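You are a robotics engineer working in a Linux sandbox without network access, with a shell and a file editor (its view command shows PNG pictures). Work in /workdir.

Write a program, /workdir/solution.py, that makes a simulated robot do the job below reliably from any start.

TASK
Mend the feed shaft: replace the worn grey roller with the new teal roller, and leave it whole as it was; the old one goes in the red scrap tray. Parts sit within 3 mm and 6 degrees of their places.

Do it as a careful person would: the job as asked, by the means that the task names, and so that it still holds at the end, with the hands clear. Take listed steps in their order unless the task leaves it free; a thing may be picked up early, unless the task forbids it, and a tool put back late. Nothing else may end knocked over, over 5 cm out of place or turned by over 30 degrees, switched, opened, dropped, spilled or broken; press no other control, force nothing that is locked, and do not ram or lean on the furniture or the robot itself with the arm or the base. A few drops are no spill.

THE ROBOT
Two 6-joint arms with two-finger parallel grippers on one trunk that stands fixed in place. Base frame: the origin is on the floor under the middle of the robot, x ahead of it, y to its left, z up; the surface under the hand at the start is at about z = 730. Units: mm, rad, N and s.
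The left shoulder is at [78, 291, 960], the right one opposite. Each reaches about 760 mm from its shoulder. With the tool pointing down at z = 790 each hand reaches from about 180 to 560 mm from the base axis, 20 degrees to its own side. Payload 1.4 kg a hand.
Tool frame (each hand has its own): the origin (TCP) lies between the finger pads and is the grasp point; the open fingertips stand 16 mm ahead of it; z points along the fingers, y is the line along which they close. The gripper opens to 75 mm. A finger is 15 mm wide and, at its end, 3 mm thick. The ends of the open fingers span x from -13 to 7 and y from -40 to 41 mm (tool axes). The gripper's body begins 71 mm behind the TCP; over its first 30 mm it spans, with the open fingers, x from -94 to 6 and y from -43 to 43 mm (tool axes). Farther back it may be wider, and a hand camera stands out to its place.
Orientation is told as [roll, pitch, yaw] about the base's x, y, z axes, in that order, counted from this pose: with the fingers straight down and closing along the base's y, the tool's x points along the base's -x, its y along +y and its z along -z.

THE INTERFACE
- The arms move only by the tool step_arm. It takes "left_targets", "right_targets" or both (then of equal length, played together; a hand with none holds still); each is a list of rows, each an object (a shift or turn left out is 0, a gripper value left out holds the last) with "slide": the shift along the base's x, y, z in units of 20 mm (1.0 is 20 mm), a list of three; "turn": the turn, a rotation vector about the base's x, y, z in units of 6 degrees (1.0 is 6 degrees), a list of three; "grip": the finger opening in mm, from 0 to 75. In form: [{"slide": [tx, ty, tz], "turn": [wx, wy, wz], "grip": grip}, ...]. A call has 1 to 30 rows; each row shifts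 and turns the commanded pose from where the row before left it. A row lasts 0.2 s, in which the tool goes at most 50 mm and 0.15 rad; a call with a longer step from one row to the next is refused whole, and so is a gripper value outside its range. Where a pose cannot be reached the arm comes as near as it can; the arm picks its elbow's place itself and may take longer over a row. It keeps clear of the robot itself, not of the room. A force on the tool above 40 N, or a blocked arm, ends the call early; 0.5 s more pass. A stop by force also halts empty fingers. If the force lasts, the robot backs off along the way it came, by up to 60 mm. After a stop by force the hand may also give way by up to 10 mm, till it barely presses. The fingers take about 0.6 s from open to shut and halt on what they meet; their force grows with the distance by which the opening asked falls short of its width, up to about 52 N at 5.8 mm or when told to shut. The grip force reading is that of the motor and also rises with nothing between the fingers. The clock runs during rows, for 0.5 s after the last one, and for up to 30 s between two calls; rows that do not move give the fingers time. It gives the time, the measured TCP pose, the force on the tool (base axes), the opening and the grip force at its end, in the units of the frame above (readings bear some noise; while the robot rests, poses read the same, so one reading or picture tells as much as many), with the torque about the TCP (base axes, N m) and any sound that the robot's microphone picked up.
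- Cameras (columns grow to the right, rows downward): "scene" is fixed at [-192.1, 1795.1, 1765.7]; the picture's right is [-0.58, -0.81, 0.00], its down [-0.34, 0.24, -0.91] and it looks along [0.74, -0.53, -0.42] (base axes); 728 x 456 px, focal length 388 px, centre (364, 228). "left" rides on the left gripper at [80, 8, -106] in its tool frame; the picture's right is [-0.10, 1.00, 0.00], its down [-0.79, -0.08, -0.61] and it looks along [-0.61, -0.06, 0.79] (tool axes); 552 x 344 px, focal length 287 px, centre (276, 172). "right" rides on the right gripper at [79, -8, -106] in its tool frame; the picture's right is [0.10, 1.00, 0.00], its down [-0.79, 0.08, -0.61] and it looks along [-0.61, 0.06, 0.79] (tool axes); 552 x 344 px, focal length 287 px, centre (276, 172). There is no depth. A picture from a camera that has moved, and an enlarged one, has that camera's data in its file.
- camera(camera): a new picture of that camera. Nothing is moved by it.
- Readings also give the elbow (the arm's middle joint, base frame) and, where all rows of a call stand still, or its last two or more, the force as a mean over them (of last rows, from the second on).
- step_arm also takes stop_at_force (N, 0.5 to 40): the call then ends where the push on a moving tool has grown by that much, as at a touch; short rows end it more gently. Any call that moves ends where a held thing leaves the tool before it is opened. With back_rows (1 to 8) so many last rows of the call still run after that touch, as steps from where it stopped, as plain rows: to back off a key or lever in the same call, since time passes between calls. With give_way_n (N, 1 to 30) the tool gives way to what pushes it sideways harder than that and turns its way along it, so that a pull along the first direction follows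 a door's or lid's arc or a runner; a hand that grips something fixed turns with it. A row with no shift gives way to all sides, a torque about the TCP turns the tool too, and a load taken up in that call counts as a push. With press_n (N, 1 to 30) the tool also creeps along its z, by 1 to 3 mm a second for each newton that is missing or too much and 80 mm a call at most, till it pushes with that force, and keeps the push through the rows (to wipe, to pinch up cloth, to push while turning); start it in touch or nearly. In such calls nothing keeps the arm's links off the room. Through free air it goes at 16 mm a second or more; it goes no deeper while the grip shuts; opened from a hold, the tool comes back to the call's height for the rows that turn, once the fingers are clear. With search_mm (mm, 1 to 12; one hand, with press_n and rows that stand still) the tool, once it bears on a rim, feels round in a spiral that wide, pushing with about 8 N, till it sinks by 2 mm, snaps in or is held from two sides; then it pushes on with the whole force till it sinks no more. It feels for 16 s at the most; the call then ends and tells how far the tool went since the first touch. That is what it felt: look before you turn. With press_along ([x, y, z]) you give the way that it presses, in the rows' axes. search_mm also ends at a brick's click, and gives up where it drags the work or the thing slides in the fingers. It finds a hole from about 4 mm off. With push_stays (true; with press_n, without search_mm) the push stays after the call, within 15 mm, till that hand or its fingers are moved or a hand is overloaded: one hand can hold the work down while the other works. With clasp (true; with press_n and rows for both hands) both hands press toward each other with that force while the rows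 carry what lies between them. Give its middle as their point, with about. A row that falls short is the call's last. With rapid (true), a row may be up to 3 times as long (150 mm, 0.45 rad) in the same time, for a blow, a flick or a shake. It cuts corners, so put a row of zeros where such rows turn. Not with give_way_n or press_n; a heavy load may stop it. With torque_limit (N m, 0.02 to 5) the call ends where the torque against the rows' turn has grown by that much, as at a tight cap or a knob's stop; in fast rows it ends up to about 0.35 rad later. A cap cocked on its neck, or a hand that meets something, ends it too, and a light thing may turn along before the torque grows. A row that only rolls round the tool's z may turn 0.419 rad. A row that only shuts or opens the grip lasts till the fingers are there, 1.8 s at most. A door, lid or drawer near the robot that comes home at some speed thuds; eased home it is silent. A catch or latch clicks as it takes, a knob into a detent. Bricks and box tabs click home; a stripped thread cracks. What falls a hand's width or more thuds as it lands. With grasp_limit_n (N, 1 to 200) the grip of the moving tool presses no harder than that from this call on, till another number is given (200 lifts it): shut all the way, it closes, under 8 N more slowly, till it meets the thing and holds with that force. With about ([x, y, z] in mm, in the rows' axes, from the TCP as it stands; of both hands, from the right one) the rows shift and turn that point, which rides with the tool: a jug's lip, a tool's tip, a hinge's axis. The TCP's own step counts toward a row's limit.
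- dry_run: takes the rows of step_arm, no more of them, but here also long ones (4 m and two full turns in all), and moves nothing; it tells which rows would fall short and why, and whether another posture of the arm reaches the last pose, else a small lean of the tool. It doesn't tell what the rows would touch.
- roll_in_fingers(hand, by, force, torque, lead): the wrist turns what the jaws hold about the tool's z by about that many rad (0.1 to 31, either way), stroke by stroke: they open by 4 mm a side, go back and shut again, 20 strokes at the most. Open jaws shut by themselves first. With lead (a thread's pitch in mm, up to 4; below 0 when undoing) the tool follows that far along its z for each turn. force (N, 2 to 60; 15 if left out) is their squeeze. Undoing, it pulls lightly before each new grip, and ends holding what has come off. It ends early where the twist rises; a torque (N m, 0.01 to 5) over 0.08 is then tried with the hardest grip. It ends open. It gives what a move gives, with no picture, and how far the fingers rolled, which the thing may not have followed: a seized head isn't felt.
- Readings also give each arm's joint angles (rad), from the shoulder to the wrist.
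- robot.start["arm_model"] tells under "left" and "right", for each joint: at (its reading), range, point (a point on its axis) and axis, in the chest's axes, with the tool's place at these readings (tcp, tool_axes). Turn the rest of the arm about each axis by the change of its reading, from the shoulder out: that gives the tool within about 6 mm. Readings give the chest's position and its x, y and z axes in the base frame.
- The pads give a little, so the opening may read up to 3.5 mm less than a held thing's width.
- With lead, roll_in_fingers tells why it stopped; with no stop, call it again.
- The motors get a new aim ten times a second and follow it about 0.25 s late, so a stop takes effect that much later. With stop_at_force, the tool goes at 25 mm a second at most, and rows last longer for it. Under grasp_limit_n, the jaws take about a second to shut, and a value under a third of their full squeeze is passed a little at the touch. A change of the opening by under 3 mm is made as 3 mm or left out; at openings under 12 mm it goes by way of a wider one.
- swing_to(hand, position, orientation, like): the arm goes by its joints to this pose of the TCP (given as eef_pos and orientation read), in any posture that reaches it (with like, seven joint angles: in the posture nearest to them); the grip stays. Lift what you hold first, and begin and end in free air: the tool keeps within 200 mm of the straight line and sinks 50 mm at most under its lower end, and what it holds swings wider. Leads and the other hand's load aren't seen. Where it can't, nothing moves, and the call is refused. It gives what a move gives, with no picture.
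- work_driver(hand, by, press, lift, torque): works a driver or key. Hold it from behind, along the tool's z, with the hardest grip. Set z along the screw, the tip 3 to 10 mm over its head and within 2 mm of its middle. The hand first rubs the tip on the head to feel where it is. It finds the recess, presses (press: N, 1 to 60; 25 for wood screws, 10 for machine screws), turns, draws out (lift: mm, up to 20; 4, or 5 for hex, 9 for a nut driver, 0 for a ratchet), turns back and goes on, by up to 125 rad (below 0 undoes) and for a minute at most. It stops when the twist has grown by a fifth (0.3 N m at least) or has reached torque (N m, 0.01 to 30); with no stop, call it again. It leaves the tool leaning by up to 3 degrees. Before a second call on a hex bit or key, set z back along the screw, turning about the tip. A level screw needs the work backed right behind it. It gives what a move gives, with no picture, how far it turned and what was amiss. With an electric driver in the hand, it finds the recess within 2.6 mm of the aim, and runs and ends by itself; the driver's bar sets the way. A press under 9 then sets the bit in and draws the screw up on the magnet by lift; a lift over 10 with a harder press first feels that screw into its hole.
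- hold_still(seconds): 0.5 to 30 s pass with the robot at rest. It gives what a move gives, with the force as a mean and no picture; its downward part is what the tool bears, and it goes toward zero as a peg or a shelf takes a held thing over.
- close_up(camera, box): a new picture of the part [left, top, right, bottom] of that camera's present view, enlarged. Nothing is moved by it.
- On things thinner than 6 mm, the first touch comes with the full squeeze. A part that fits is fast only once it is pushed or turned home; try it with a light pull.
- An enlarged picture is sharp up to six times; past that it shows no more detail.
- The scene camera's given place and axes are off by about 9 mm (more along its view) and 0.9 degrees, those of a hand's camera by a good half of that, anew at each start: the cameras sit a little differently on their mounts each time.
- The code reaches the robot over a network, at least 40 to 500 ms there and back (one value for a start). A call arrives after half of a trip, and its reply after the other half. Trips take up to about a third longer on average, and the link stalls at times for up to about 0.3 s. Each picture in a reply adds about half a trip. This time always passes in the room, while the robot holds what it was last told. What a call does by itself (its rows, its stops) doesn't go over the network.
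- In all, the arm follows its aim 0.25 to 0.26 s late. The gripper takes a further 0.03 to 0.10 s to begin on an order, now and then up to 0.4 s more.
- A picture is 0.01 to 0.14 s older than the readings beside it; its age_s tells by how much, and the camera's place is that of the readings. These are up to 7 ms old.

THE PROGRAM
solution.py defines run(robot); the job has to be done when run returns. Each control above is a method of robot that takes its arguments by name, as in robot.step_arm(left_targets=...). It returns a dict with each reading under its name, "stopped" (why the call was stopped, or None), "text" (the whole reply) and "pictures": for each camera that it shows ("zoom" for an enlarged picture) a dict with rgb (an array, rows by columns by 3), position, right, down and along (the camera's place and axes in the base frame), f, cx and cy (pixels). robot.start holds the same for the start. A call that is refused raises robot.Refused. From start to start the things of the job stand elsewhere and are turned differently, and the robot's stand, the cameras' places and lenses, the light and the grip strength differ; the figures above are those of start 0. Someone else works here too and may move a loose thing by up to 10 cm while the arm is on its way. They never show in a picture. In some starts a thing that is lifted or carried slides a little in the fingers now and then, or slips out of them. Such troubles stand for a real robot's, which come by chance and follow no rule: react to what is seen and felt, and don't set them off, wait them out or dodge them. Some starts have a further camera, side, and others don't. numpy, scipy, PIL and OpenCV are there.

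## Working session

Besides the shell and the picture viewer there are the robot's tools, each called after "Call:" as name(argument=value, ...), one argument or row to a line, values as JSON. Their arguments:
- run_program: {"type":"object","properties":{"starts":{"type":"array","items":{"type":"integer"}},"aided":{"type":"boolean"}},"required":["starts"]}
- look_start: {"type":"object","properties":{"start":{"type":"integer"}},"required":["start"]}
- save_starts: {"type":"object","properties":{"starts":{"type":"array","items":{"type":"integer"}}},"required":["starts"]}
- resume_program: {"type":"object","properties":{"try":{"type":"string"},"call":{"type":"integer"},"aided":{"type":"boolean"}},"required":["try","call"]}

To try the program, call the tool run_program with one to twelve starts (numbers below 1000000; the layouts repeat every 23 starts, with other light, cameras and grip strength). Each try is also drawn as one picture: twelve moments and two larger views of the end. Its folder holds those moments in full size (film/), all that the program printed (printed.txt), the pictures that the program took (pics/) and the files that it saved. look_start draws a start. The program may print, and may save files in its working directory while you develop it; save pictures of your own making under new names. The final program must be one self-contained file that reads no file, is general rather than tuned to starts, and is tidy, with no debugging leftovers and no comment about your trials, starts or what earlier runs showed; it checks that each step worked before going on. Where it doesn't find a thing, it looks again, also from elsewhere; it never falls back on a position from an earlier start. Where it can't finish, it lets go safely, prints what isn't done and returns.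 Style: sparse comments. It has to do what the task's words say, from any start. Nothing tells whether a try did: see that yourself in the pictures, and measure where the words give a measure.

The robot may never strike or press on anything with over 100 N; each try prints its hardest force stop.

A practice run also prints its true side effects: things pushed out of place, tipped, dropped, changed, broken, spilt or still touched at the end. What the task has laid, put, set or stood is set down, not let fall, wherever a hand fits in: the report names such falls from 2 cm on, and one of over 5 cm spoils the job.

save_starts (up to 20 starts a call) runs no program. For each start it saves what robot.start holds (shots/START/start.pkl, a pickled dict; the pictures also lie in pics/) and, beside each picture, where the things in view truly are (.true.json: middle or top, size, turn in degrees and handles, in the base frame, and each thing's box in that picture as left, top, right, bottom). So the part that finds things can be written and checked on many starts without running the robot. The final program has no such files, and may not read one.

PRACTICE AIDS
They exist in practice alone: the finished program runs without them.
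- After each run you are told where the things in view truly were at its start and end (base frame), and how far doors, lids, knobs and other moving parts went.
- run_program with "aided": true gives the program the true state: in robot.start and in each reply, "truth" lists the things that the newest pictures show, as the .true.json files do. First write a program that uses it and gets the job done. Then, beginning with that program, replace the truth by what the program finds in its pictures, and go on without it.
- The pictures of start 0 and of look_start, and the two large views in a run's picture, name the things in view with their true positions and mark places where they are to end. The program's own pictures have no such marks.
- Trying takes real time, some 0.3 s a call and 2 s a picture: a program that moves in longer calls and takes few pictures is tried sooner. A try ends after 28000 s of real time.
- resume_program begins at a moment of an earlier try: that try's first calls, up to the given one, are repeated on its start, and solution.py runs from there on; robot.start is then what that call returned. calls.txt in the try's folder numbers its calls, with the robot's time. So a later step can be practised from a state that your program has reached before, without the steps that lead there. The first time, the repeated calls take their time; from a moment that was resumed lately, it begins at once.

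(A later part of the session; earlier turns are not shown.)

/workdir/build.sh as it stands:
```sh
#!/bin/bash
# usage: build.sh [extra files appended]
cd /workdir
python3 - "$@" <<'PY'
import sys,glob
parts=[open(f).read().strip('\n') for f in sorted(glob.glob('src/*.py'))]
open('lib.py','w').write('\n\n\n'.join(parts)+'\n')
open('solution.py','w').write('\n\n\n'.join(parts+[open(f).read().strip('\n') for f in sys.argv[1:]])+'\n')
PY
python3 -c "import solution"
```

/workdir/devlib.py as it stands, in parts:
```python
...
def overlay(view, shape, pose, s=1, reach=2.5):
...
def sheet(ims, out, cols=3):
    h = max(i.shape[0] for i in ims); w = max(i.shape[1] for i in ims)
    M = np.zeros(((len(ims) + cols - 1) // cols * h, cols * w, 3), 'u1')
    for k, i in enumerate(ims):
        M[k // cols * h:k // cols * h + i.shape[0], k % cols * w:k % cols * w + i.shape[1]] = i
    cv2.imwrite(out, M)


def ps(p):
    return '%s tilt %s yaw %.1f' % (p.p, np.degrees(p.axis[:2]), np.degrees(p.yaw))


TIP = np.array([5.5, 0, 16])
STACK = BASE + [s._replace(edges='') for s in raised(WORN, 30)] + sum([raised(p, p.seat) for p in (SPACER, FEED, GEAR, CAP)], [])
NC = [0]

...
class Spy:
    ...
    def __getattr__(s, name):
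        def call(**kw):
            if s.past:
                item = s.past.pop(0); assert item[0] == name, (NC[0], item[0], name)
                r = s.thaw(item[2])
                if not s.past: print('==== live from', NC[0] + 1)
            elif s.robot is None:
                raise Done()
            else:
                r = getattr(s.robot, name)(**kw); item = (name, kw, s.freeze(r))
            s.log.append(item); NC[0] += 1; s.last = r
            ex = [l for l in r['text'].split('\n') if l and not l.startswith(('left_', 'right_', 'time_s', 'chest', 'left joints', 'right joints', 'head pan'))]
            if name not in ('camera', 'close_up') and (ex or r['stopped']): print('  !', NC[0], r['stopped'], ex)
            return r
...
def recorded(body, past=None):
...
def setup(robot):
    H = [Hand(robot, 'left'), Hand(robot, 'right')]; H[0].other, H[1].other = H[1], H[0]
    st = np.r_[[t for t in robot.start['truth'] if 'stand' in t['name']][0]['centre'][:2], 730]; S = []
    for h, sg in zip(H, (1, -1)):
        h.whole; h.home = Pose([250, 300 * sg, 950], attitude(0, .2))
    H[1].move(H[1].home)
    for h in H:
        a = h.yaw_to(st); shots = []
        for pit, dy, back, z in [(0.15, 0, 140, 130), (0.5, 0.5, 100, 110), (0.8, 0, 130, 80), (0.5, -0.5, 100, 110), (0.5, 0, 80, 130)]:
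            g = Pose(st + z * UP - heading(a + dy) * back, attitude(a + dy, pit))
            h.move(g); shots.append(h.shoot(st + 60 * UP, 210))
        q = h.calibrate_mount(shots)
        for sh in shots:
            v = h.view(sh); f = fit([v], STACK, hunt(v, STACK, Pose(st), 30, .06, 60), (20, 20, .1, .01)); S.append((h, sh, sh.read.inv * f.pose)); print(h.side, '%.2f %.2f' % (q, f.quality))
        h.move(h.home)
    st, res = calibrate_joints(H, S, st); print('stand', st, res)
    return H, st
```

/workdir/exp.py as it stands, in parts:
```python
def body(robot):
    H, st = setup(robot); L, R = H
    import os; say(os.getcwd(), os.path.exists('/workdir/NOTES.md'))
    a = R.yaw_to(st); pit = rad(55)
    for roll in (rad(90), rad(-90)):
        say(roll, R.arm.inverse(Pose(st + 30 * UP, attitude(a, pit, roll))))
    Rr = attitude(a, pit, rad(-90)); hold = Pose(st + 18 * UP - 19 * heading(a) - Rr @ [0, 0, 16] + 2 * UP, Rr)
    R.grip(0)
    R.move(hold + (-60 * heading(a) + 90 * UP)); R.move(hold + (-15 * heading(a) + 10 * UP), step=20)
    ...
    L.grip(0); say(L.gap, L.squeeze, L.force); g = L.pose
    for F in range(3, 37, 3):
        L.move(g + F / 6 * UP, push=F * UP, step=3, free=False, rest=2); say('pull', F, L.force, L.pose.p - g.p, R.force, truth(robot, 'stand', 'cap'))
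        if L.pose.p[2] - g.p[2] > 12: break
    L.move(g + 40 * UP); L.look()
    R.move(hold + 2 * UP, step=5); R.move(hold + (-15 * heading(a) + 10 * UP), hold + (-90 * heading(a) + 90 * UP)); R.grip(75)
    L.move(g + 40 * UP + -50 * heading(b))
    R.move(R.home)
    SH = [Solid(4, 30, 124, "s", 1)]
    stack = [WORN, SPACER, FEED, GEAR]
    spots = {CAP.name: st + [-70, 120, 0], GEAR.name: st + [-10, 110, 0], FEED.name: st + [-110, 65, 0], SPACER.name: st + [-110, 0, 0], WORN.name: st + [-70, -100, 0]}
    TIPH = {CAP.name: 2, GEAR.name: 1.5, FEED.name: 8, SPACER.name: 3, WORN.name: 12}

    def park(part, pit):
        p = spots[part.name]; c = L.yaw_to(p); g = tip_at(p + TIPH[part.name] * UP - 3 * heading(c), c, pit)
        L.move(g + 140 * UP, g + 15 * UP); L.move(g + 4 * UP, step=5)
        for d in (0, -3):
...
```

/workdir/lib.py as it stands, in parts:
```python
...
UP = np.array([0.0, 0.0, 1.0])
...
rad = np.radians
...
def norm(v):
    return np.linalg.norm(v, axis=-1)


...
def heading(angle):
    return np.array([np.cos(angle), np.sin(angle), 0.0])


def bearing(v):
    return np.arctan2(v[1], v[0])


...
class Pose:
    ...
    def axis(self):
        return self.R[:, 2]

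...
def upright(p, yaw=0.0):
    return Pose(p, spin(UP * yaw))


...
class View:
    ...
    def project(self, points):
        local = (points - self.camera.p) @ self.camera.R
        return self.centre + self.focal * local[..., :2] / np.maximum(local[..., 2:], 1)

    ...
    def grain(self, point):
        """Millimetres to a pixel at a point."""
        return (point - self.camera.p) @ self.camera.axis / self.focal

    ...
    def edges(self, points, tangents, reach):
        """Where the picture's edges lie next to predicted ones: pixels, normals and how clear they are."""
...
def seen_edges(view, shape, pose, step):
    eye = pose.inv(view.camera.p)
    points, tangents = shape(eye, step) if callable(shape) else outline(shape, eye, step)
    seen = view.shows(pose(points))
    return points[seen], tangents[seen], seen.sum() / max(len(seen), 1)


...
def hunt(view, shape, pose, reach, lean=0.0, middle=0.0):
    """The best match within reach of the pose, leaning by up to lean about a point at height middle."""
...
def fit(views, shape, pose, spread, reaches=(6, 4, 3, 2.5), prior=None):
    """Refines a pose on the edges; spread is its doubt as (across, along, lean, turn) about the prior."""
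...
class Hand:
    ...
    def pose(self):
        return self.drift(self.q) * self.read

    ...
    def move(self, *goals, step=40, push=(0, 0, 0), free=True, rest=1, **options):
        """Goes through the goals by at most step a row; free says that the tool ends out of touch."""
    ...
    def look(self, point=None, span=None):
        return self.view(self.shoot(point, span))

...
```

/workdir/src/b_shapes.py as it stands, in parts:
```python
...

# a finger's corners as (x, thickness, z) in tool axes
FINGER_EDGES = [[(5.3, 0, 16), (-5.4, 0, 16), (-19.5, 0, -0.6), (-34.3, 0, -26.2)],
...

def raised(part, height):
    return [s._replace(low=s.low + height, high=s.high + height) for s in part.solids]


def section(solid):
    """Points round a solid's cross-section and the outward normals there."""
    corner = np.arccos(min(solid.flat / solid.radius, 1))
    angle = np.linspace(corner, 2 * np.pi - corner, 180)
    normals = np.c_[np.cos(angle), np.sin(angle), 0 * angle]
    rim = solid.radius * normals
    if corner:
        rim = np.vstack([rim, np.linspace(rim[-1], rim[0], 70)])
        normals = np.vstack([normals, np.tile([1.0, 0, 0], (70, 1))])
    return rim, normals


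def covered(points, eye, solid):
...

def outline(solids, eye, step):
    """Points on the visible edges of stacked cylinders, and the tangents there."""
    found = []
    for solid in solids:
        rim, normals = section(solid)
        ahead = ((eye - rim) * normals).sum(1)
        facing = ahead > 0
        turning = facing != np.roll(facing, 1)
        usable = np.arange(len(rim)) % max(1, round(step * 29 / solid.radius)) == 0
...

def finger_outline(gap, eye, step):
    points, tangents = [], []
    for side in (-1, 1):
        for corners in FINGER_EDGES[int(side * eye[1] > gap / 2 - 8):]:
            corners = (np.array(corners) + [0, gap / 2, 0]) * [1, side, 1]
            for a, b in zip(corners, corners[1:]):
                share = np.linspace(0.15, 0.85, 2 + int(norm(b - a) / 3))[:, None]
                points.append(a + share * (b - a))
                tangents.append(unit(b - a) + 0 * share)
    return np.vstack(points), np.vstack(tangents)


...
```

View /workdir/v/a.png

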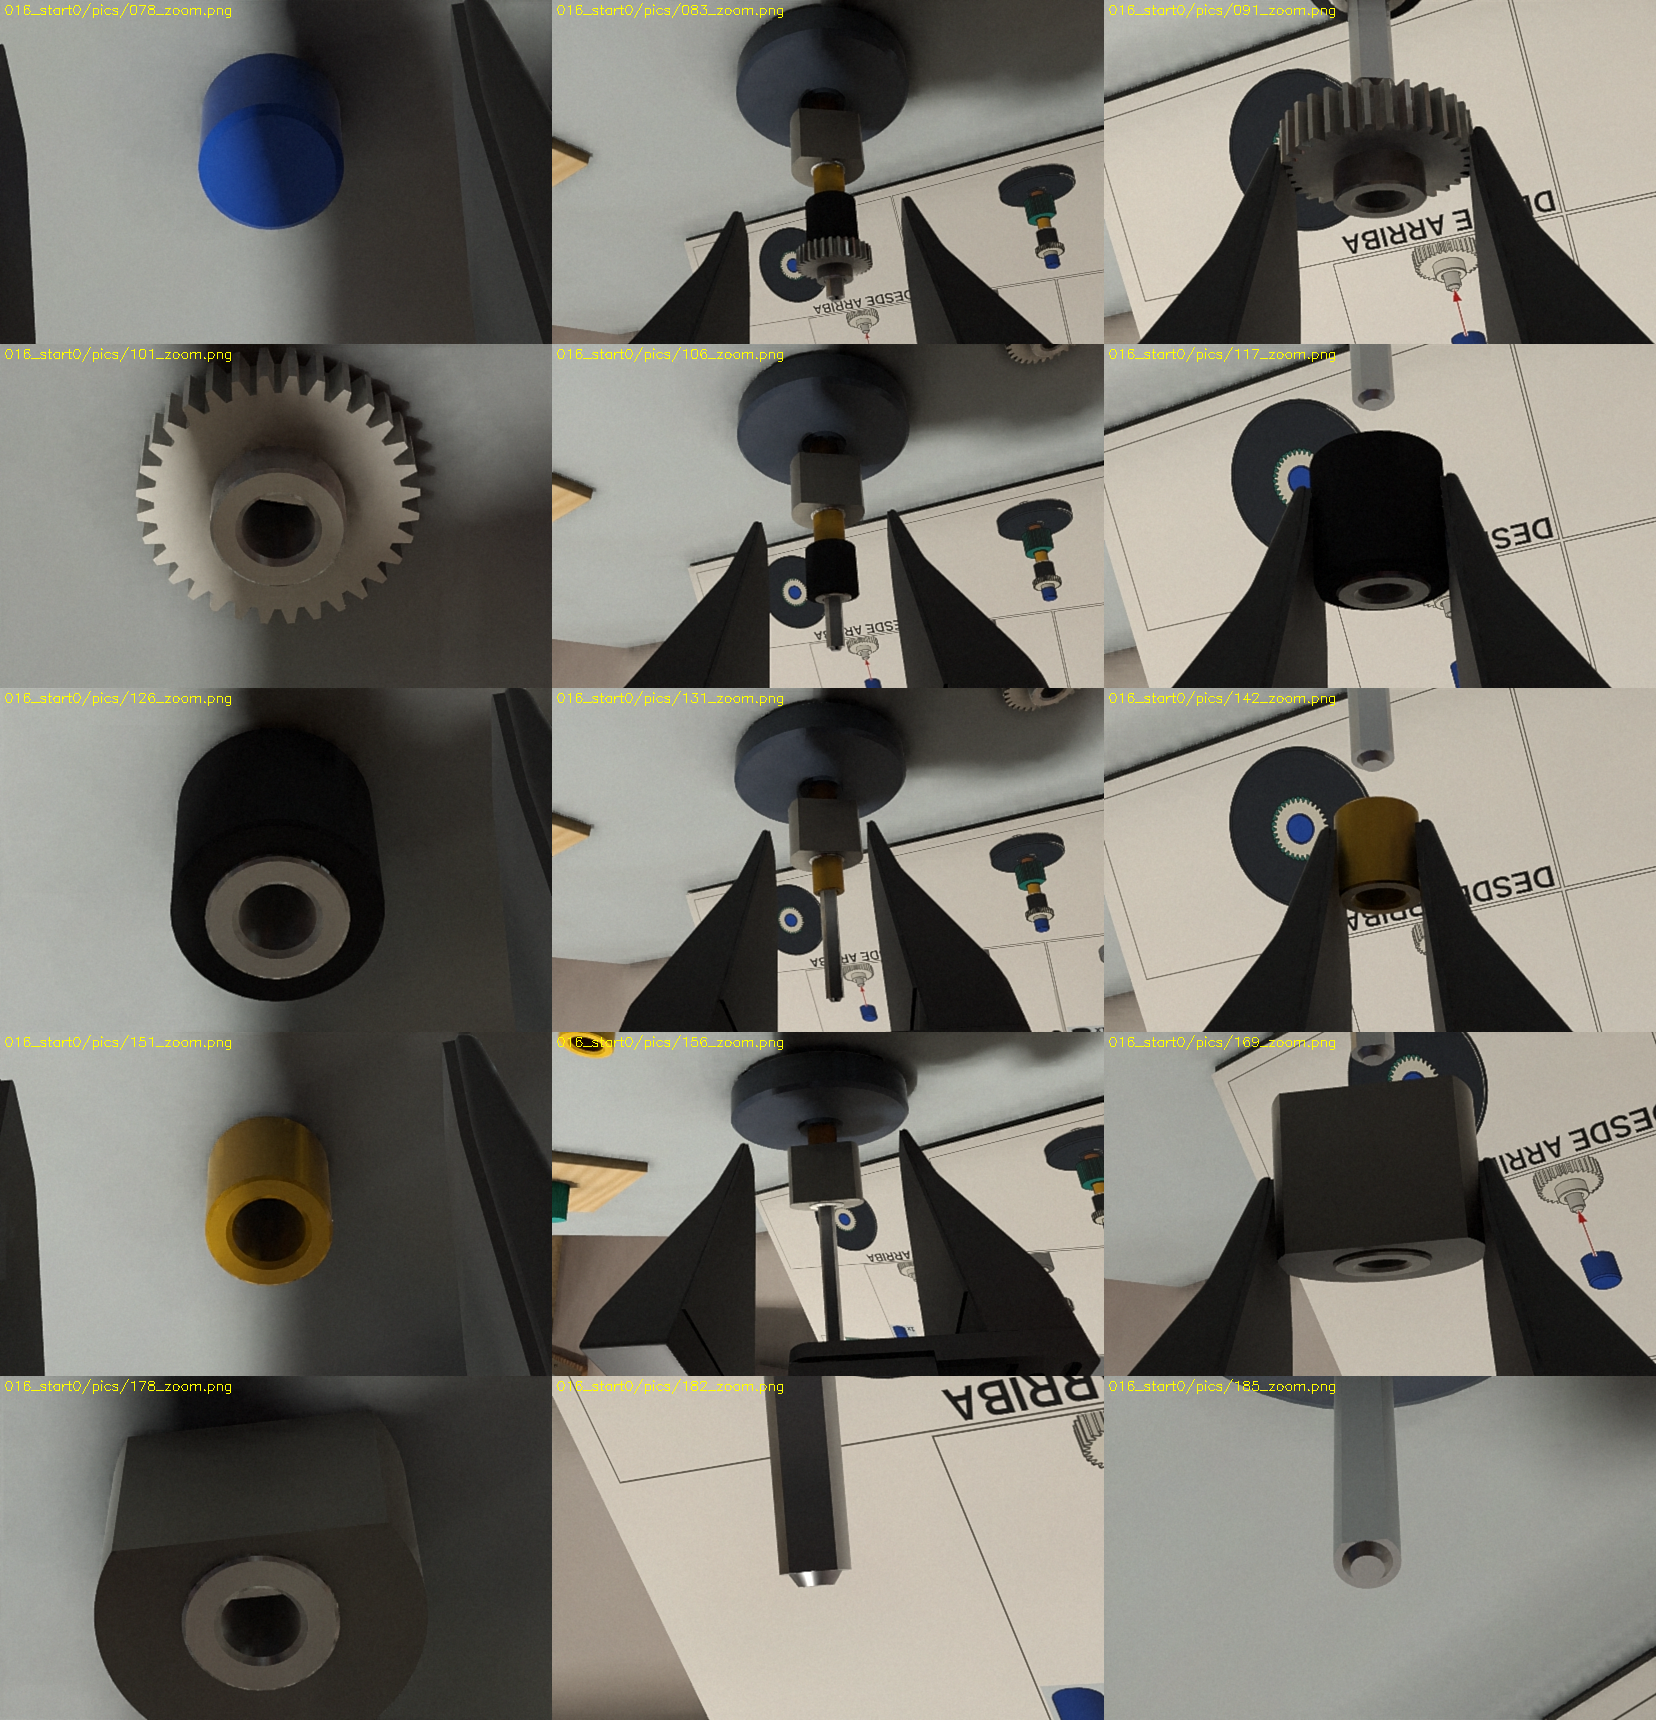

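```bash
cd /workdir
cp exp.py /tmp/exp016.py
cat > /tmp/rp.py <<'EOF'
import sys,io,contextlib; sys.path.insert(0,'/workdir')
def replay(src,run,n=10**6,quiet=True):
    G={}; exec(open('/workdir/lib.py').read()+open('/workdir/devlib.py').read()+open(src).read(),G)
    V={}; look=G['Hand'].look
    def lk(s,*a,**k):
        v=look(s,*a,**k); v.tool=s.pose; v.gap=s.gap; V[G['NC'][0]]=v; return v
    G['Hand'].look=lk
    spy=G['Spy'](None,(run,n))
    with contextlib.redirect_stdout(io.StringIO() if quiet else sys.stdout):
        try: G['body'](spy)
        except G['Done']: pass
    return G,V,spy
EOF
cat > /tmp/t2.py <<'EOF'
import sys; sys.path.insert(0,'/tmp')
from rp import *
G,V,spy=replay('/tmp/exp016.py','runs/016_start0'); globals().update(G)
print({k:round(v.focal) for k,v in V.items()})
ims=[]
for k in (74,96,118,142,62,81,103,125,149,154):
    v=V[k]; im=cv2.resize((255*(v.rgb[...,::-1]/255.)**.5).astype('u1'),None,fx=1.5,fy=1.5,interpolation=cv2.INTER_CUBIC); ims.append(im[:,140:690])
sheet(ims,'v/a.png',4)
EOF
python3 /tmp/t2.py
```

```text
{29: 287, 32: 287, 33: 814, 37: 449, 42: 810, 50: 287, 63: 1724, 67: 421, 73: 287, 74: 809, 82: 1724, 86: 404, 95: 287, 96: 809, 104: 1724, 108: 386, 117: 287, 118: 809, 126: 1704, 130: 377, 141: 287, 142: 809, 150: 1724, 153: 287, 154: 1704, 156: 287, 157: 1724}Traceback (most recent call last):
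  File "/tmp/t2.py", line 7, in <module>
    v=V[k]; im=cv2.resize((255*(v.rgb[...,::-1]/255.)**.5).astype('u1'),None,fx=1.5,fy=1.5,interpolation=cv2.INTER_CUBIC); ims.append(im[:,140:690])
      ~^^^
KeyError: 62
```

View /workdir/v/a.png

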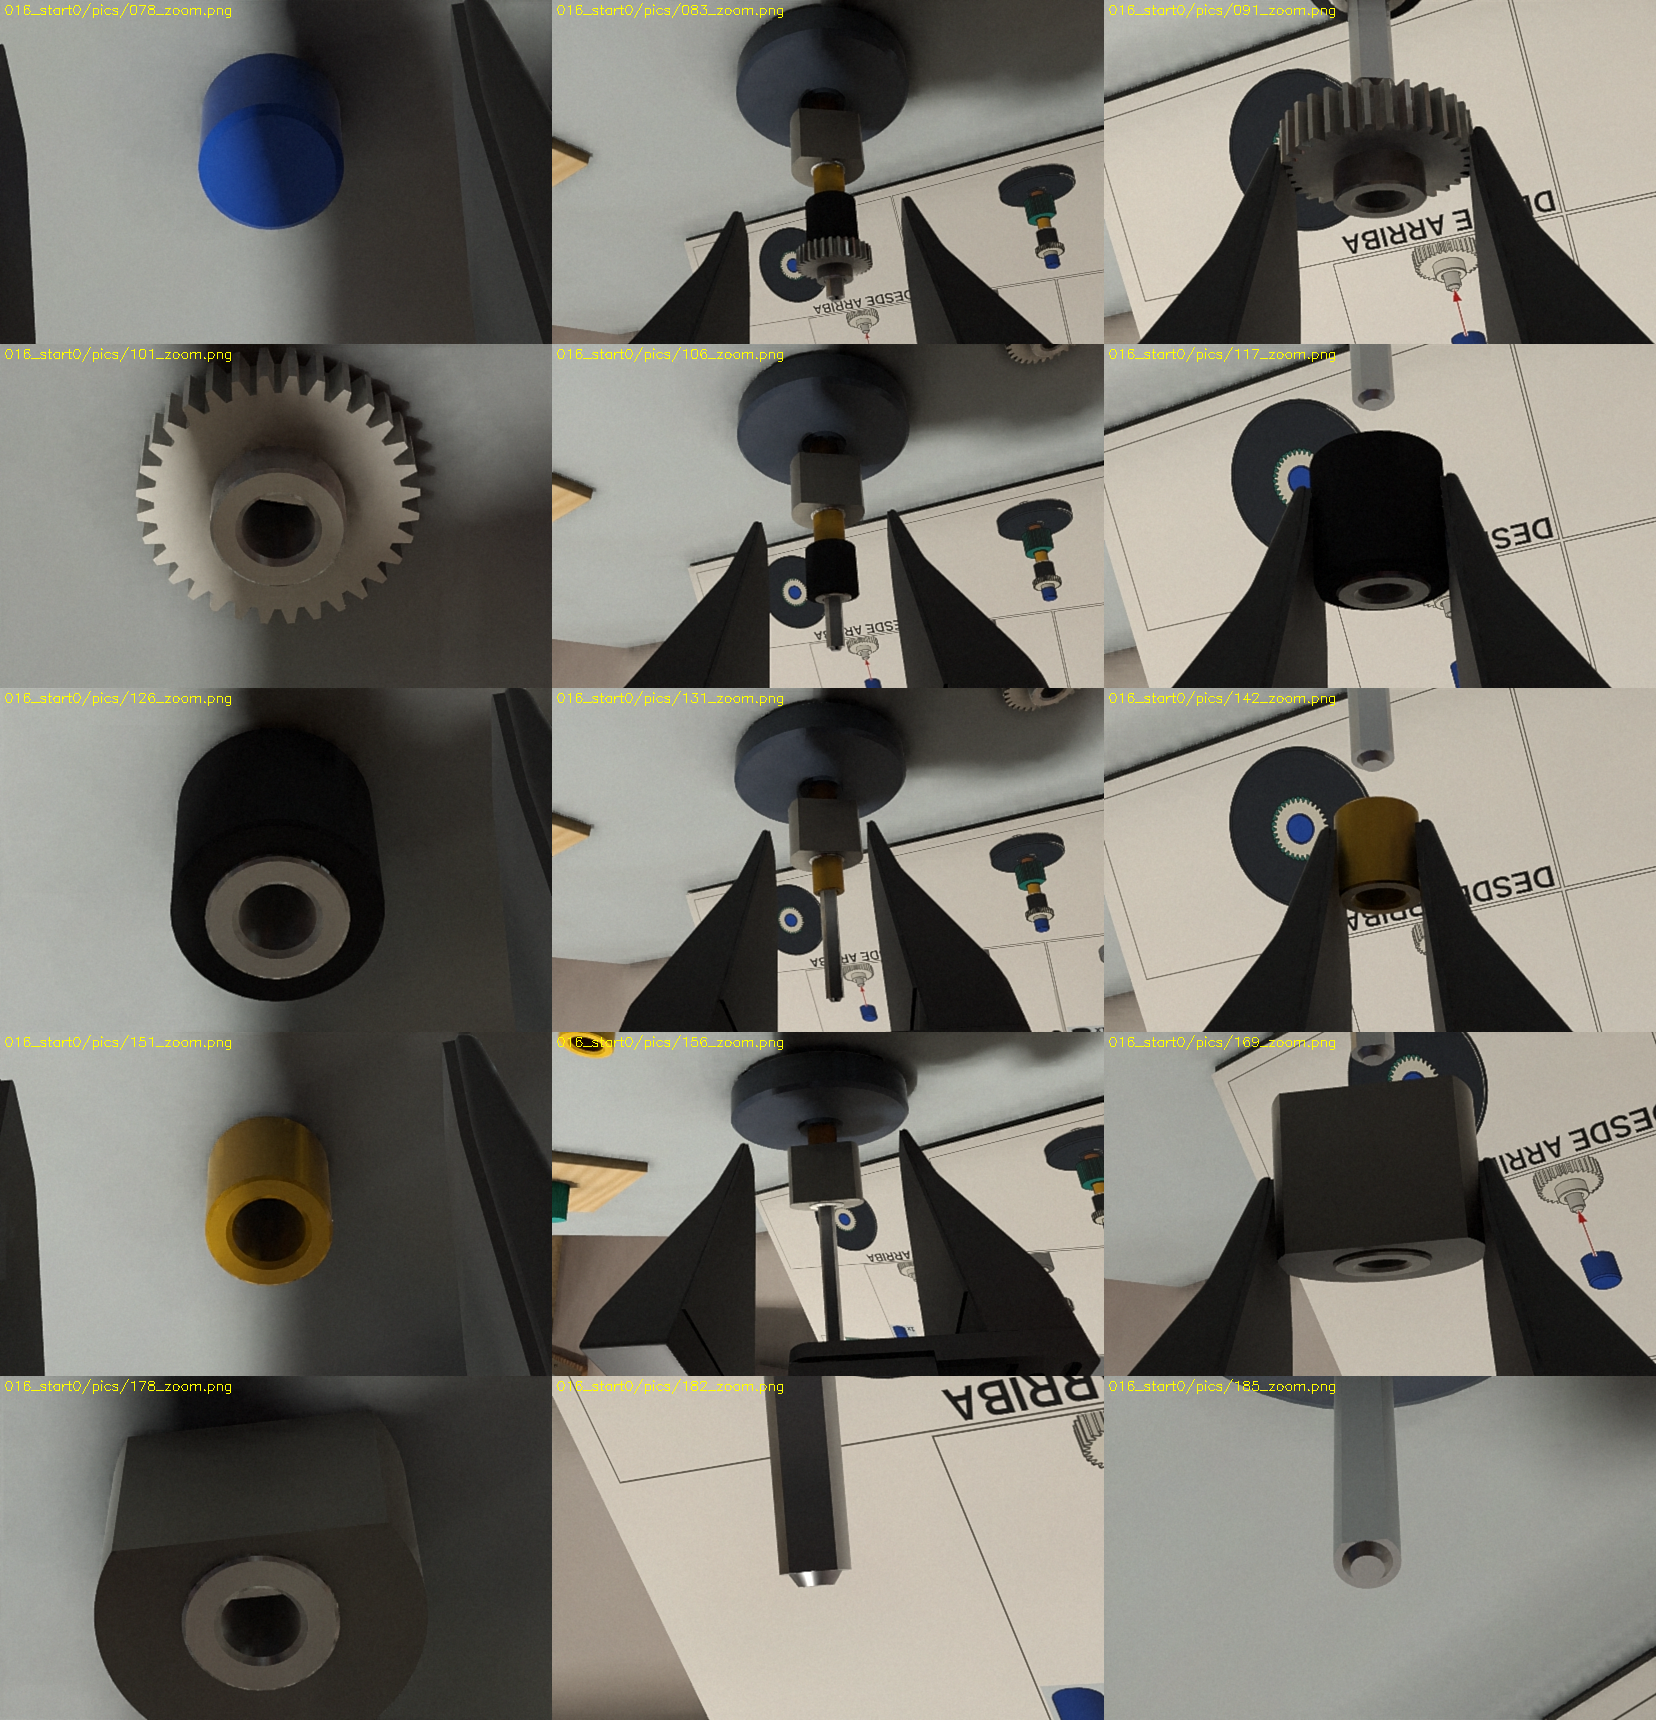

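```bash
cd /workdir && python3 - <<'EOF'
s=open('src/b_shapes.py').read()
a=s.index('# a finger'); 
s='''# edges names the outlines to rely on: s sides, b bottom, t top, n near top rim, c corners of the flat, o a bore's mouth
Solid = namedtuple("Solid", "radius low high edges colour bevels flat", defaults=(None, (0, 0), np.inf))
Part = namedtuple("Part", "name solids seat length hold pitch keyed")

ROUND_BORE, KEYED_BORE = Solid(5, 0, 0, "o"), Solid(5, 0, 0, "o", flat=4)


def bored(solids, bore):
    return solids + [bore._replace(low=solids[-1].high, high=solids[-1].high)]


def roller(name, colour):
    solids = [Solid(18, 0.5, 29.5, "sbtnc", colour, flat=10), Solid(8, 29.5, 30, "t")]
    return Part(name, bored(solids, KEYED_BORE), 30, 30, 12, rad(36), True)


WORN, NEW = roller("worn grey roller", "grey"), roller("new teal roller", "teal")
SPACER = Part("spacer", bored([Solid(7.5, 0, 16, "sbt", "yellow", (0.4, 0.4))], ROUND_BORE), 60, 16, 4, rad(30), False)
FEED = Part("feed roller", bored([Solid(12, 0.5, 25.5, "sbt", "black", (1, 1)), Solid(7.5, 25.5, 26, "tn")], ROUND_BORE),
            76, 26, 8, rad(30), False)
GEAR = Part("gear", bored([Solid(16.9, 0, 8, "s"), Solid(7.5, 8, 14, "stn", "grey", (0, 0.4))], KEYED_BORE),
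            102, 14, 1.5, rad(30), True)
CAP = Part("cap", [Solid(8.5, 0, 14, "sbt", "blue", (0.4, 1.5))], 117, 14, 3, rad(30), False)

BASE_TOP, SHAFT_TOP = 18.0, 124.0
STAND = [Solid(45, 2, BASE_TOP, "st", "dark", (0, 2.5)), Solid(11, BASE_TOP, 20, ""), Solid(7.5, 20, 30, "")]

'''+s[a:]
a=s.index('def raised'); b=s.index('def section')
s=s[:a]+'''def assembly(parts):
    """The stand with these parts on its shaft."""
    solids = [s._replace(low=s.low + part.seat, high=s.high + part.seat)
              for part in parts for s in part.solids if s.edges != "o"]
    bare = solids[-1].high if solids else STAND[-1].high
    return STAND + solids + [Solid(4, bare, SHAFT_TOP - 1.5, "st", flat=3)] * (bare < SHAFT_TOP)


'''+s[b:]
a=s.index('def outline'); b=s.index('def finger_outline')
s=s[:a]+'''def solid_edges(solid, eye, step):
    rim, normals = section(solid)
    along = np.cross(UP, normals)
    ahead = ((eye - rim) * normals).sum(1)
    facing = ahead > 0
    turning = facing != np.roll(facing, 1)
    usable = np.arange(len(rim)) % max(1, round(step * 29 / solid.radius)) == 0
    if solid.edges == "o":
        usable &= eye[2] - solid.high > 0.2 * norm(eye)
        sunk = usable & (eye[2] - solid.high > ahead)
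        points = np.vstack([rim[usable], (rim - 0.7 * (normals + UP))[sunk]]) + solid.high * UP
        return points, np.vstack([along[usable], along[sunk]])
    usable &= ~np.any([np.roll(turning, shift) for shift in range(-4, 4)], 0)
    lines = turning & ("s" in solid.edges)
    if "c" in solid.edges:
        lines[[0, 180]] |= facing[[0, 180]]
    low, high = solid.low + solid.bevels[0] + 0.7, solid.high - solid.bevels[1] - 0.7
    points = [(rim[lines, None] + np.arange(low, high, step)[:, None] * UP).reshape(-1, 3)]
    tangents = [np.tile(UP, (len(points[0]), 1))]
    for mark, height, sign, bevel in zip("bt", (solid.low, solid.high), (-1, 1), solid.bevels):
        above = sign * (eye[2] - height)
        keep = (facing != (above > 0)) & (mark in solid.edges)
        keep = usable & (keep | facing & (above > 0) & (mark == "t") & ("n" in solid.edges))
        inner = ((ahead + above > 0) != (above > 0))[:, None]
        points.append((rim + height * UP - bevel * np.where(inner, normals, sign * UP))[keep])
        tangents.append(along[keep])
    return np.vstack(points), np.vstack(tangents)


def in_sight(points, eye, solid, solids):
    """Which points of one solid the others leave visible."""
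    others = [other for other in solids if other is not solid and "o" not in (solid.edges, other.edges)]
    return ~np.any([covered(points, eye, other) for other in others] + [np.zeros(len(points), bool)], 0)


def outline(solids, eye, step):
    """Points on the visible edges of stacked cylinders, and the tangents there."""
    points, tangents = [], []
    for solid in solids:
        marks, along = solid_edges(solid, eye, step)
        seen = in_sight(marks, eye, solid, solids)
        points.append(marks[seen])
        tangents.append(along[seen])
    return np.vstack(points), np.vstack(tangents)


def patches(solids, eye):
    """For each coloured solid, its colour and visible points on its surface."""
    for solid in solids:
        if solid.colour:
            radius = min(solid.radius, solid.flat)
            ring = radius * np.array([heading(bearing(eye) + a) for a in (-0.6, 0, 0.6, -1.6, 1.6)])
            points = np.vstack([ring[:3] + UP * (solid.low + k * (solid.high - solid.low)) for k in (0.3, 0.7)]
                               + [0.85 * ring + UP * solid.high])
            points = points[in_sight(points, eye, solid, solids)]
            if len(points):
                yield solid.colour, points


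'''+s[b:]
open('src/b_shapes.py','w').write(s)
s=open('devlib.py').read()
s=s.replace("STACK = BASE + [s._replace(edges='') for s in raised(WORN, 30)] + sum([raised(p, p.seat) for p in (SPACER, FEED, GEAR, CAP)], [])\n","")
open('devlib.py','w').write(s)
EOF
./build.sh
cat > /tmp/old.py <<'EOF'
BASE=STAND
def raised(p,h): return [s._replace(low=s.low+h,high=s.high+h) for s in p.solids if s.edges!='o']
STACK = BASE + [s._replace(edges='') for s in raised(WORN, 30)] + sum([raised(p, p.seat) for p in (SPACER, FEED, GEAR, CAP)], [])
EOF
cat /tmp/exp016.py >> /tmp/old.py; sed -i 's/Solid(4, 30, 124, "s", 1)/Solid(4, 30, 124, "s")/' /tmp/old.py
cat > /tmp/t2.py <<'EOF'
import sys; sys.path.insert(0,'/tmp')
from rp import *
G,V,spy=replay('/tmp/old.py','runs/016_start0'); globals().update(G)
ims=[]; st=np.array([499.7,112.6,730]); Y=rad(141)
def go(k,shape,pose,reach=5,sp=(3,3,.03,.2)):
    v=V[k]; f=fit([v],shape,hunt(v,shape,pose,reach),sp,(12,8,6,4,3,2.5)); print(k,'%.2f %.2f'%(f.quality,f.share),ps(f.pose),f.pose.p-pose.p); ims.append(overlay(v,shape,f.pose,2)[:,200:904]); return f
for k,P,y in ((74,GEAR,0),(96,FEED,0),(118,SPACER,0),(142,WORN,0)):
    t=V[k].tool; h={74:1.5,96:8,118:3,142:12}[k]; go(k,P.solids,upright(t(TIP)+3*heading(bearing(t.axis))-h*UP,Y))
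for k,P,d,y in ((63,CAP,[-70,120,0],0),(82,GEAR,[-10,110,0],13),(104,FEED,[-110,65,0],0),(126,SPACER,[-110,0,0],0),(150,WORN,[-70,-100,0],0)):
    go(k,P.solids,upright(st+d,Y+rad(y)))
sheet([cv2.resize(i,None,fx=.8,fy=.8,interpolation=cv2.INTER_AREA) for i in ims],'v/a.png',3)
EOF
python3 /tmp/t2.py
```

```text
Traceback (most recent call last):
  File "/tmp/t2.py", line 3, in <module>
    G,V,spy=replay('/tmp/old.py','runs/016_start0'); globals().update(G)
            ~~~~~~^^^^^^^^^^^^^^^^^^^^^^^^^^^^^^^^^
  File "/tmp/rp.py", line 10, in replay
    try: G['body'](spy)
         ~~~~~~~~~^^^^^
  File "<string>", line 687, in body
  File "<string>", line 501, in settle
  File "<string>", line 493, in move
  File "<string>", line 476, in play
  File "<string>", line 619, in call
AssertionError: (31, 'camera', 'step_arm')
```

```bash
cd /workdir && python3 - <<'EOF'
s=open('devlib.py').read()
s=s.replace("""            if s.past:
                item = s.past.pop(0);""","""            while s.past and name in ('camera', 'close_up') and s.past[0][0] == 'step_arm':
                s.log.append(s.past.pop(0)); NC[0] += 1; print('  (replay skips a move)')
            if s.past and name == 'step_arm' and s.past[0][0] != name:
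                print('  (replay drops a move)'); return s.moved
            if s.past:
                item = s.past.pop(0);""").replace("s.log.append(item); NC[0] += 1; s.last = r\n","s.log.append(item); NC[0] += 1; s.last = r\n            if name == 'step_arm': s.moved = r\n")
open('devlib.py','w').write(s)
EOF
sed -i 's/^from rp import \*/from rp import */' /tmp/t2.py; python3 - <<'EOF'
s=open('/tmp/old.py').read()
s=s.replace("def body(robot):","""def _settle(self, goal, within=1.5, tries=3):
    while self.robot.past and self.robot.past[0][0]=='step_arm' and 'grip' not in self.robot.past[0][1][self.side+'_targets'][0] and tries:
        self.move(goal); tries-=1
Hand.settle=_settle
def body(robot):""")
open('/tmp/old.py','w').write(s)
EOF
python3 /tmp/t2.py
```

```text
74 0.66 0.91 [496.34 110.84 863.98] tilt [ 0.96 -0.56] yaw 142.0 [-0.25  0.46 -0.57]
96 0.68 0.79 [496.68 109.79 867.23] tilt [ 0.71 -0.29] yaw 151.4 [ 1.4  -0.86  1.51]
118 0.86 0.72 [495.31 111.04 866.81] tilt [-0.37 -0.42] yaw 140.8 [-1.18  0.54  0.6 ]
142 0.62 0.82 [495.93 109.2  864.07] tilt [ 0.85 -0.48] yaw 142.5 [ 0.65 -0.34 -1.87]
63 0.71 1.00 [424.68 230.45 734.22] tilt [ 3.12 -0.91] yaw 142.7 [-5.02 -2.15  4.22]
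82 0.65 1.00 [486.73 220.31 733.29] tilt [ 1.63 -0.32] yaw 158.0 [-2.97 -2.29  3.29]
104 0.68 1.00 [386.5  176.51 731.93] tilt [ 0.49 -0.19] yaw 143.2 [-3.2  -1.09  1.93]
126 0.82 1.00 [387.88 110.56 731.34] tilt [ 1.88 -1.18] yaw 134.7 [-1.82 -2.04  1.34]
150 0.52 0.93 [425.54  11.48 734.23] tilt [-0.35  0.54] yaw 143.1 [-4.16 -1.12  4.23]
```

View /workdir/v/a.png

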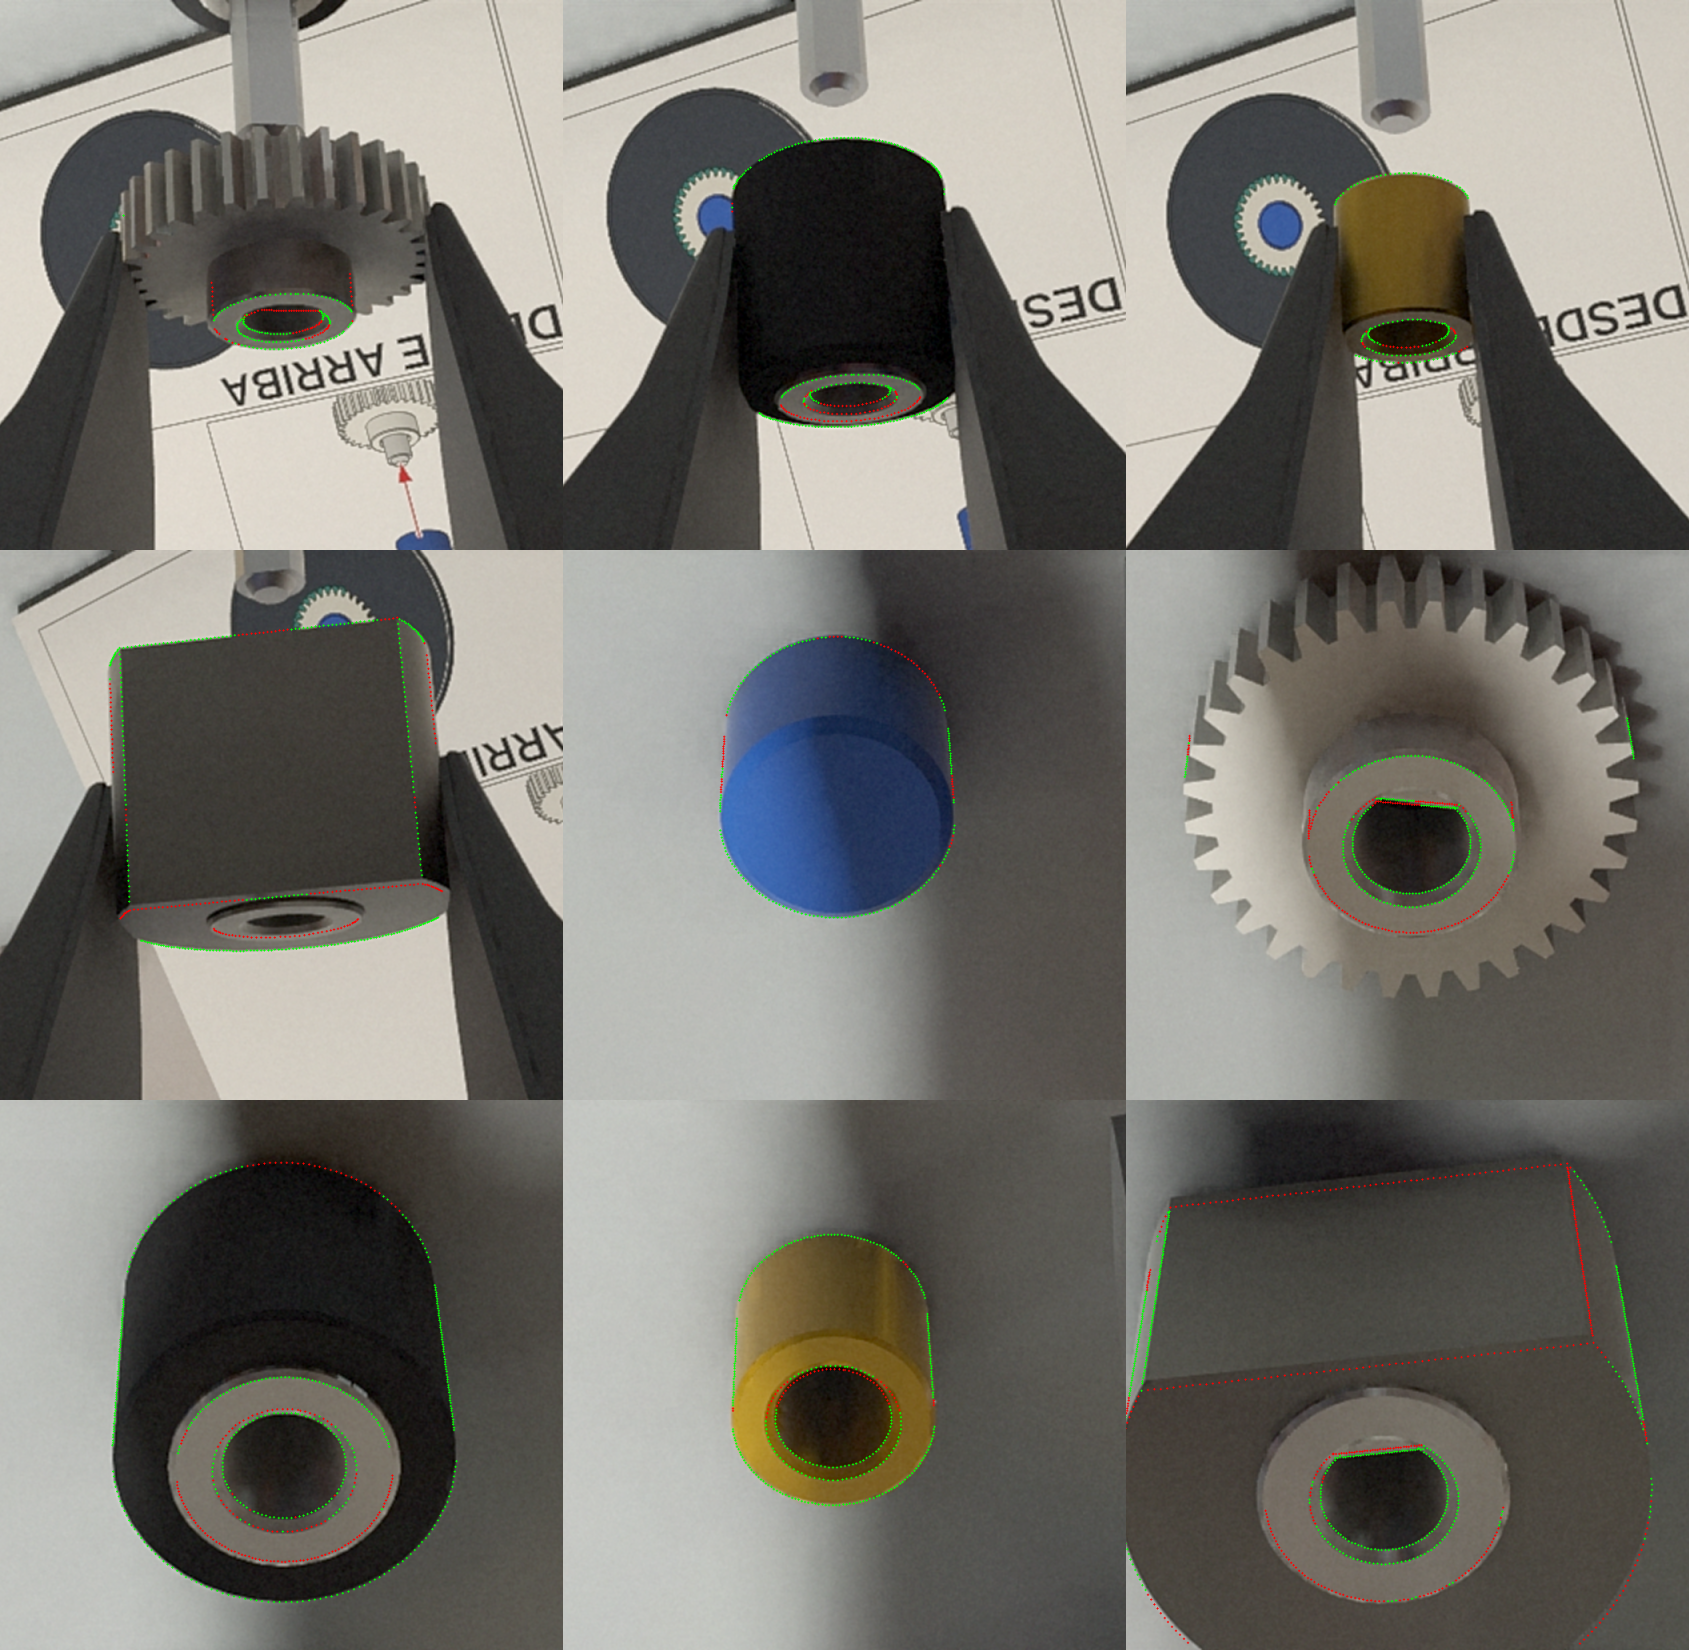

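```bash
cd /workdir && cat > /tmp/t3.py <<'EOF'
import sys; sys.path.insert(0,'/tmp')
from rp import *
G,V,spy=replay('/tmp/old.py','runs/016_start0'); globals().update(G)
st=np.array([499.7,112.6,730]); Y=rad(141); P0={}
for k,P,h in ((74,GEAR,1.5),(96,FEED,8),(118,SPACER,4),(142,WORN,12)):
    t=V[k].tool; P0[k]=upright(t(TIP)+3*heading(bearing(t.axis))-h*UP,Y)
for k,d,y in ((63,[-70,120,0],0),(82,[-10,110,0],15),(104,[-110,65,0],0),(126,[-110,0,0],0),(150,[-70,-100,0],0)): P0[k]=upright(st+d+[-3,-1,2],Y+rad(y))
O=lambda z,r,f=np.inf:Solid(r,z,z,'o',flat=f)
M={'cap':([63],lambda g:[Solid(8.5,0,14,'sbtn',None,(g[0],g[1]))],[.4,1.5]),
 'spacer':([118,126],lambda g:[Solid(7.5,0,g[3],'sbt',None,(g[0],g[1])),O(g[3],g[2])],[.4,.4,5,16]),
 'feed':([96,104],lambda g:[Solid(12,g[0],26-g[0],'sbt',None,(g[1],g[1])),Solid(g[2],26-g[0],26,'tn',None,(0,g[3])),O(26,g[4])],[.5,1,8,.4,5]),
 'gear':([74,82],lambda g:[Solid(16.9,0,8,'s'),Solid(g[0],8,14,'stn',None,(0,g[1])),O(14,g[2],g[3])],[7.9,.4,5,4]),
 'worn':([142,150],lambda g:[Solid(g[5],g[0],30-g[0],'sbtnc',flat=g[1]),Solid(g[2],30-g[0],30,'t',None,(0,.4)),O(30,g[3],g[4])],[.5,10,8.2,5,4,18])}
for name,(ks,F,g) in M.items():
    g=np.array(g,float); poses={k:fit([V[k]],F(g),hunt(V[k],F(g),P0[k],5),(5,5,.02,.2),(12,8,6,4,3,2.5),prior=P0[k]).pose for k in ks}
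    def score(g,keep=False):
        s=0
        for k in ks:
            v=V[k]; p=fit([v],F(g),poses[k],(5,5,.01,.2),(4,2.5),prior=P0[k]).pose
            P,T,_=seen_edges(v,F(g),p,2*v.grain(p.p)); q,n,w=v.edges(p(P),T@p.R.T,2.5); e=((v.project(p(P))-q)*n).sum(1); s+=np.mean(w*np.exp(-e**2/.7))
            if keep: poses[k]=p
        return s/len(ks)
    best=score(g,True); s0=best
    for d in(.3,.2,.1,.1,.05):
        for i in range(len(g)):
            for sg in(1,-1):
                while True:
                    h=g.copy(); h[i]+=sg*d
                    if h[i]<0: break
                    s=score(h)
                    if s>best+.002: best,g=score(h,True),h
                    else: break
    print(name,g,'%.2f->%.2f'%(s0,best),[(poses[k].p-P0[k].p,np.degrees(poses[k].axis[:2])) for k in ks])
EOF
python3 /tmp/t3.py
```

```text
cap [0.2 2.3] 0.32->0.52 [(array([-0.55, -1.51,  1.1 ]), array([ 0.25, -0.45]))]
spacer [ 0.1   0.5   5.05 16.  ] 0.64->0.72 [(array([-0.21,  0.01,  1.19]), array([-0.43, -0.22])), (array([ 0.63, -0.65,  1.21]), array([0.17, 0.05]))]
feed [0.75 0.9  8.   0.4  5.05] 0.42->0.66 [(array([ 0.17, -0.23,  2.22]), array([ 0.25, -0.07])), (array([-0.46,  0.02,  0.44]), array([ 0.62, -0.24]))]
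gear [7.9 0.4 5.  5. ] 0.46->0.64 [(array([-1.49,  0.88, -0.18]), array([0.34, 0.2 ])), (array([ 0.15, -1.29,  1.75]), array([-0.3,  0.1]))]
worn [ 0.55 10.1   8.4   5.    3.7  17.95] 0.46->0.51 [(array([ 0.15,  0.08, -1.62]), array([ 1.06, -0.59])), (array([-2.01,  0.45,  3.53]), array([0.12, 0.44]))]
```

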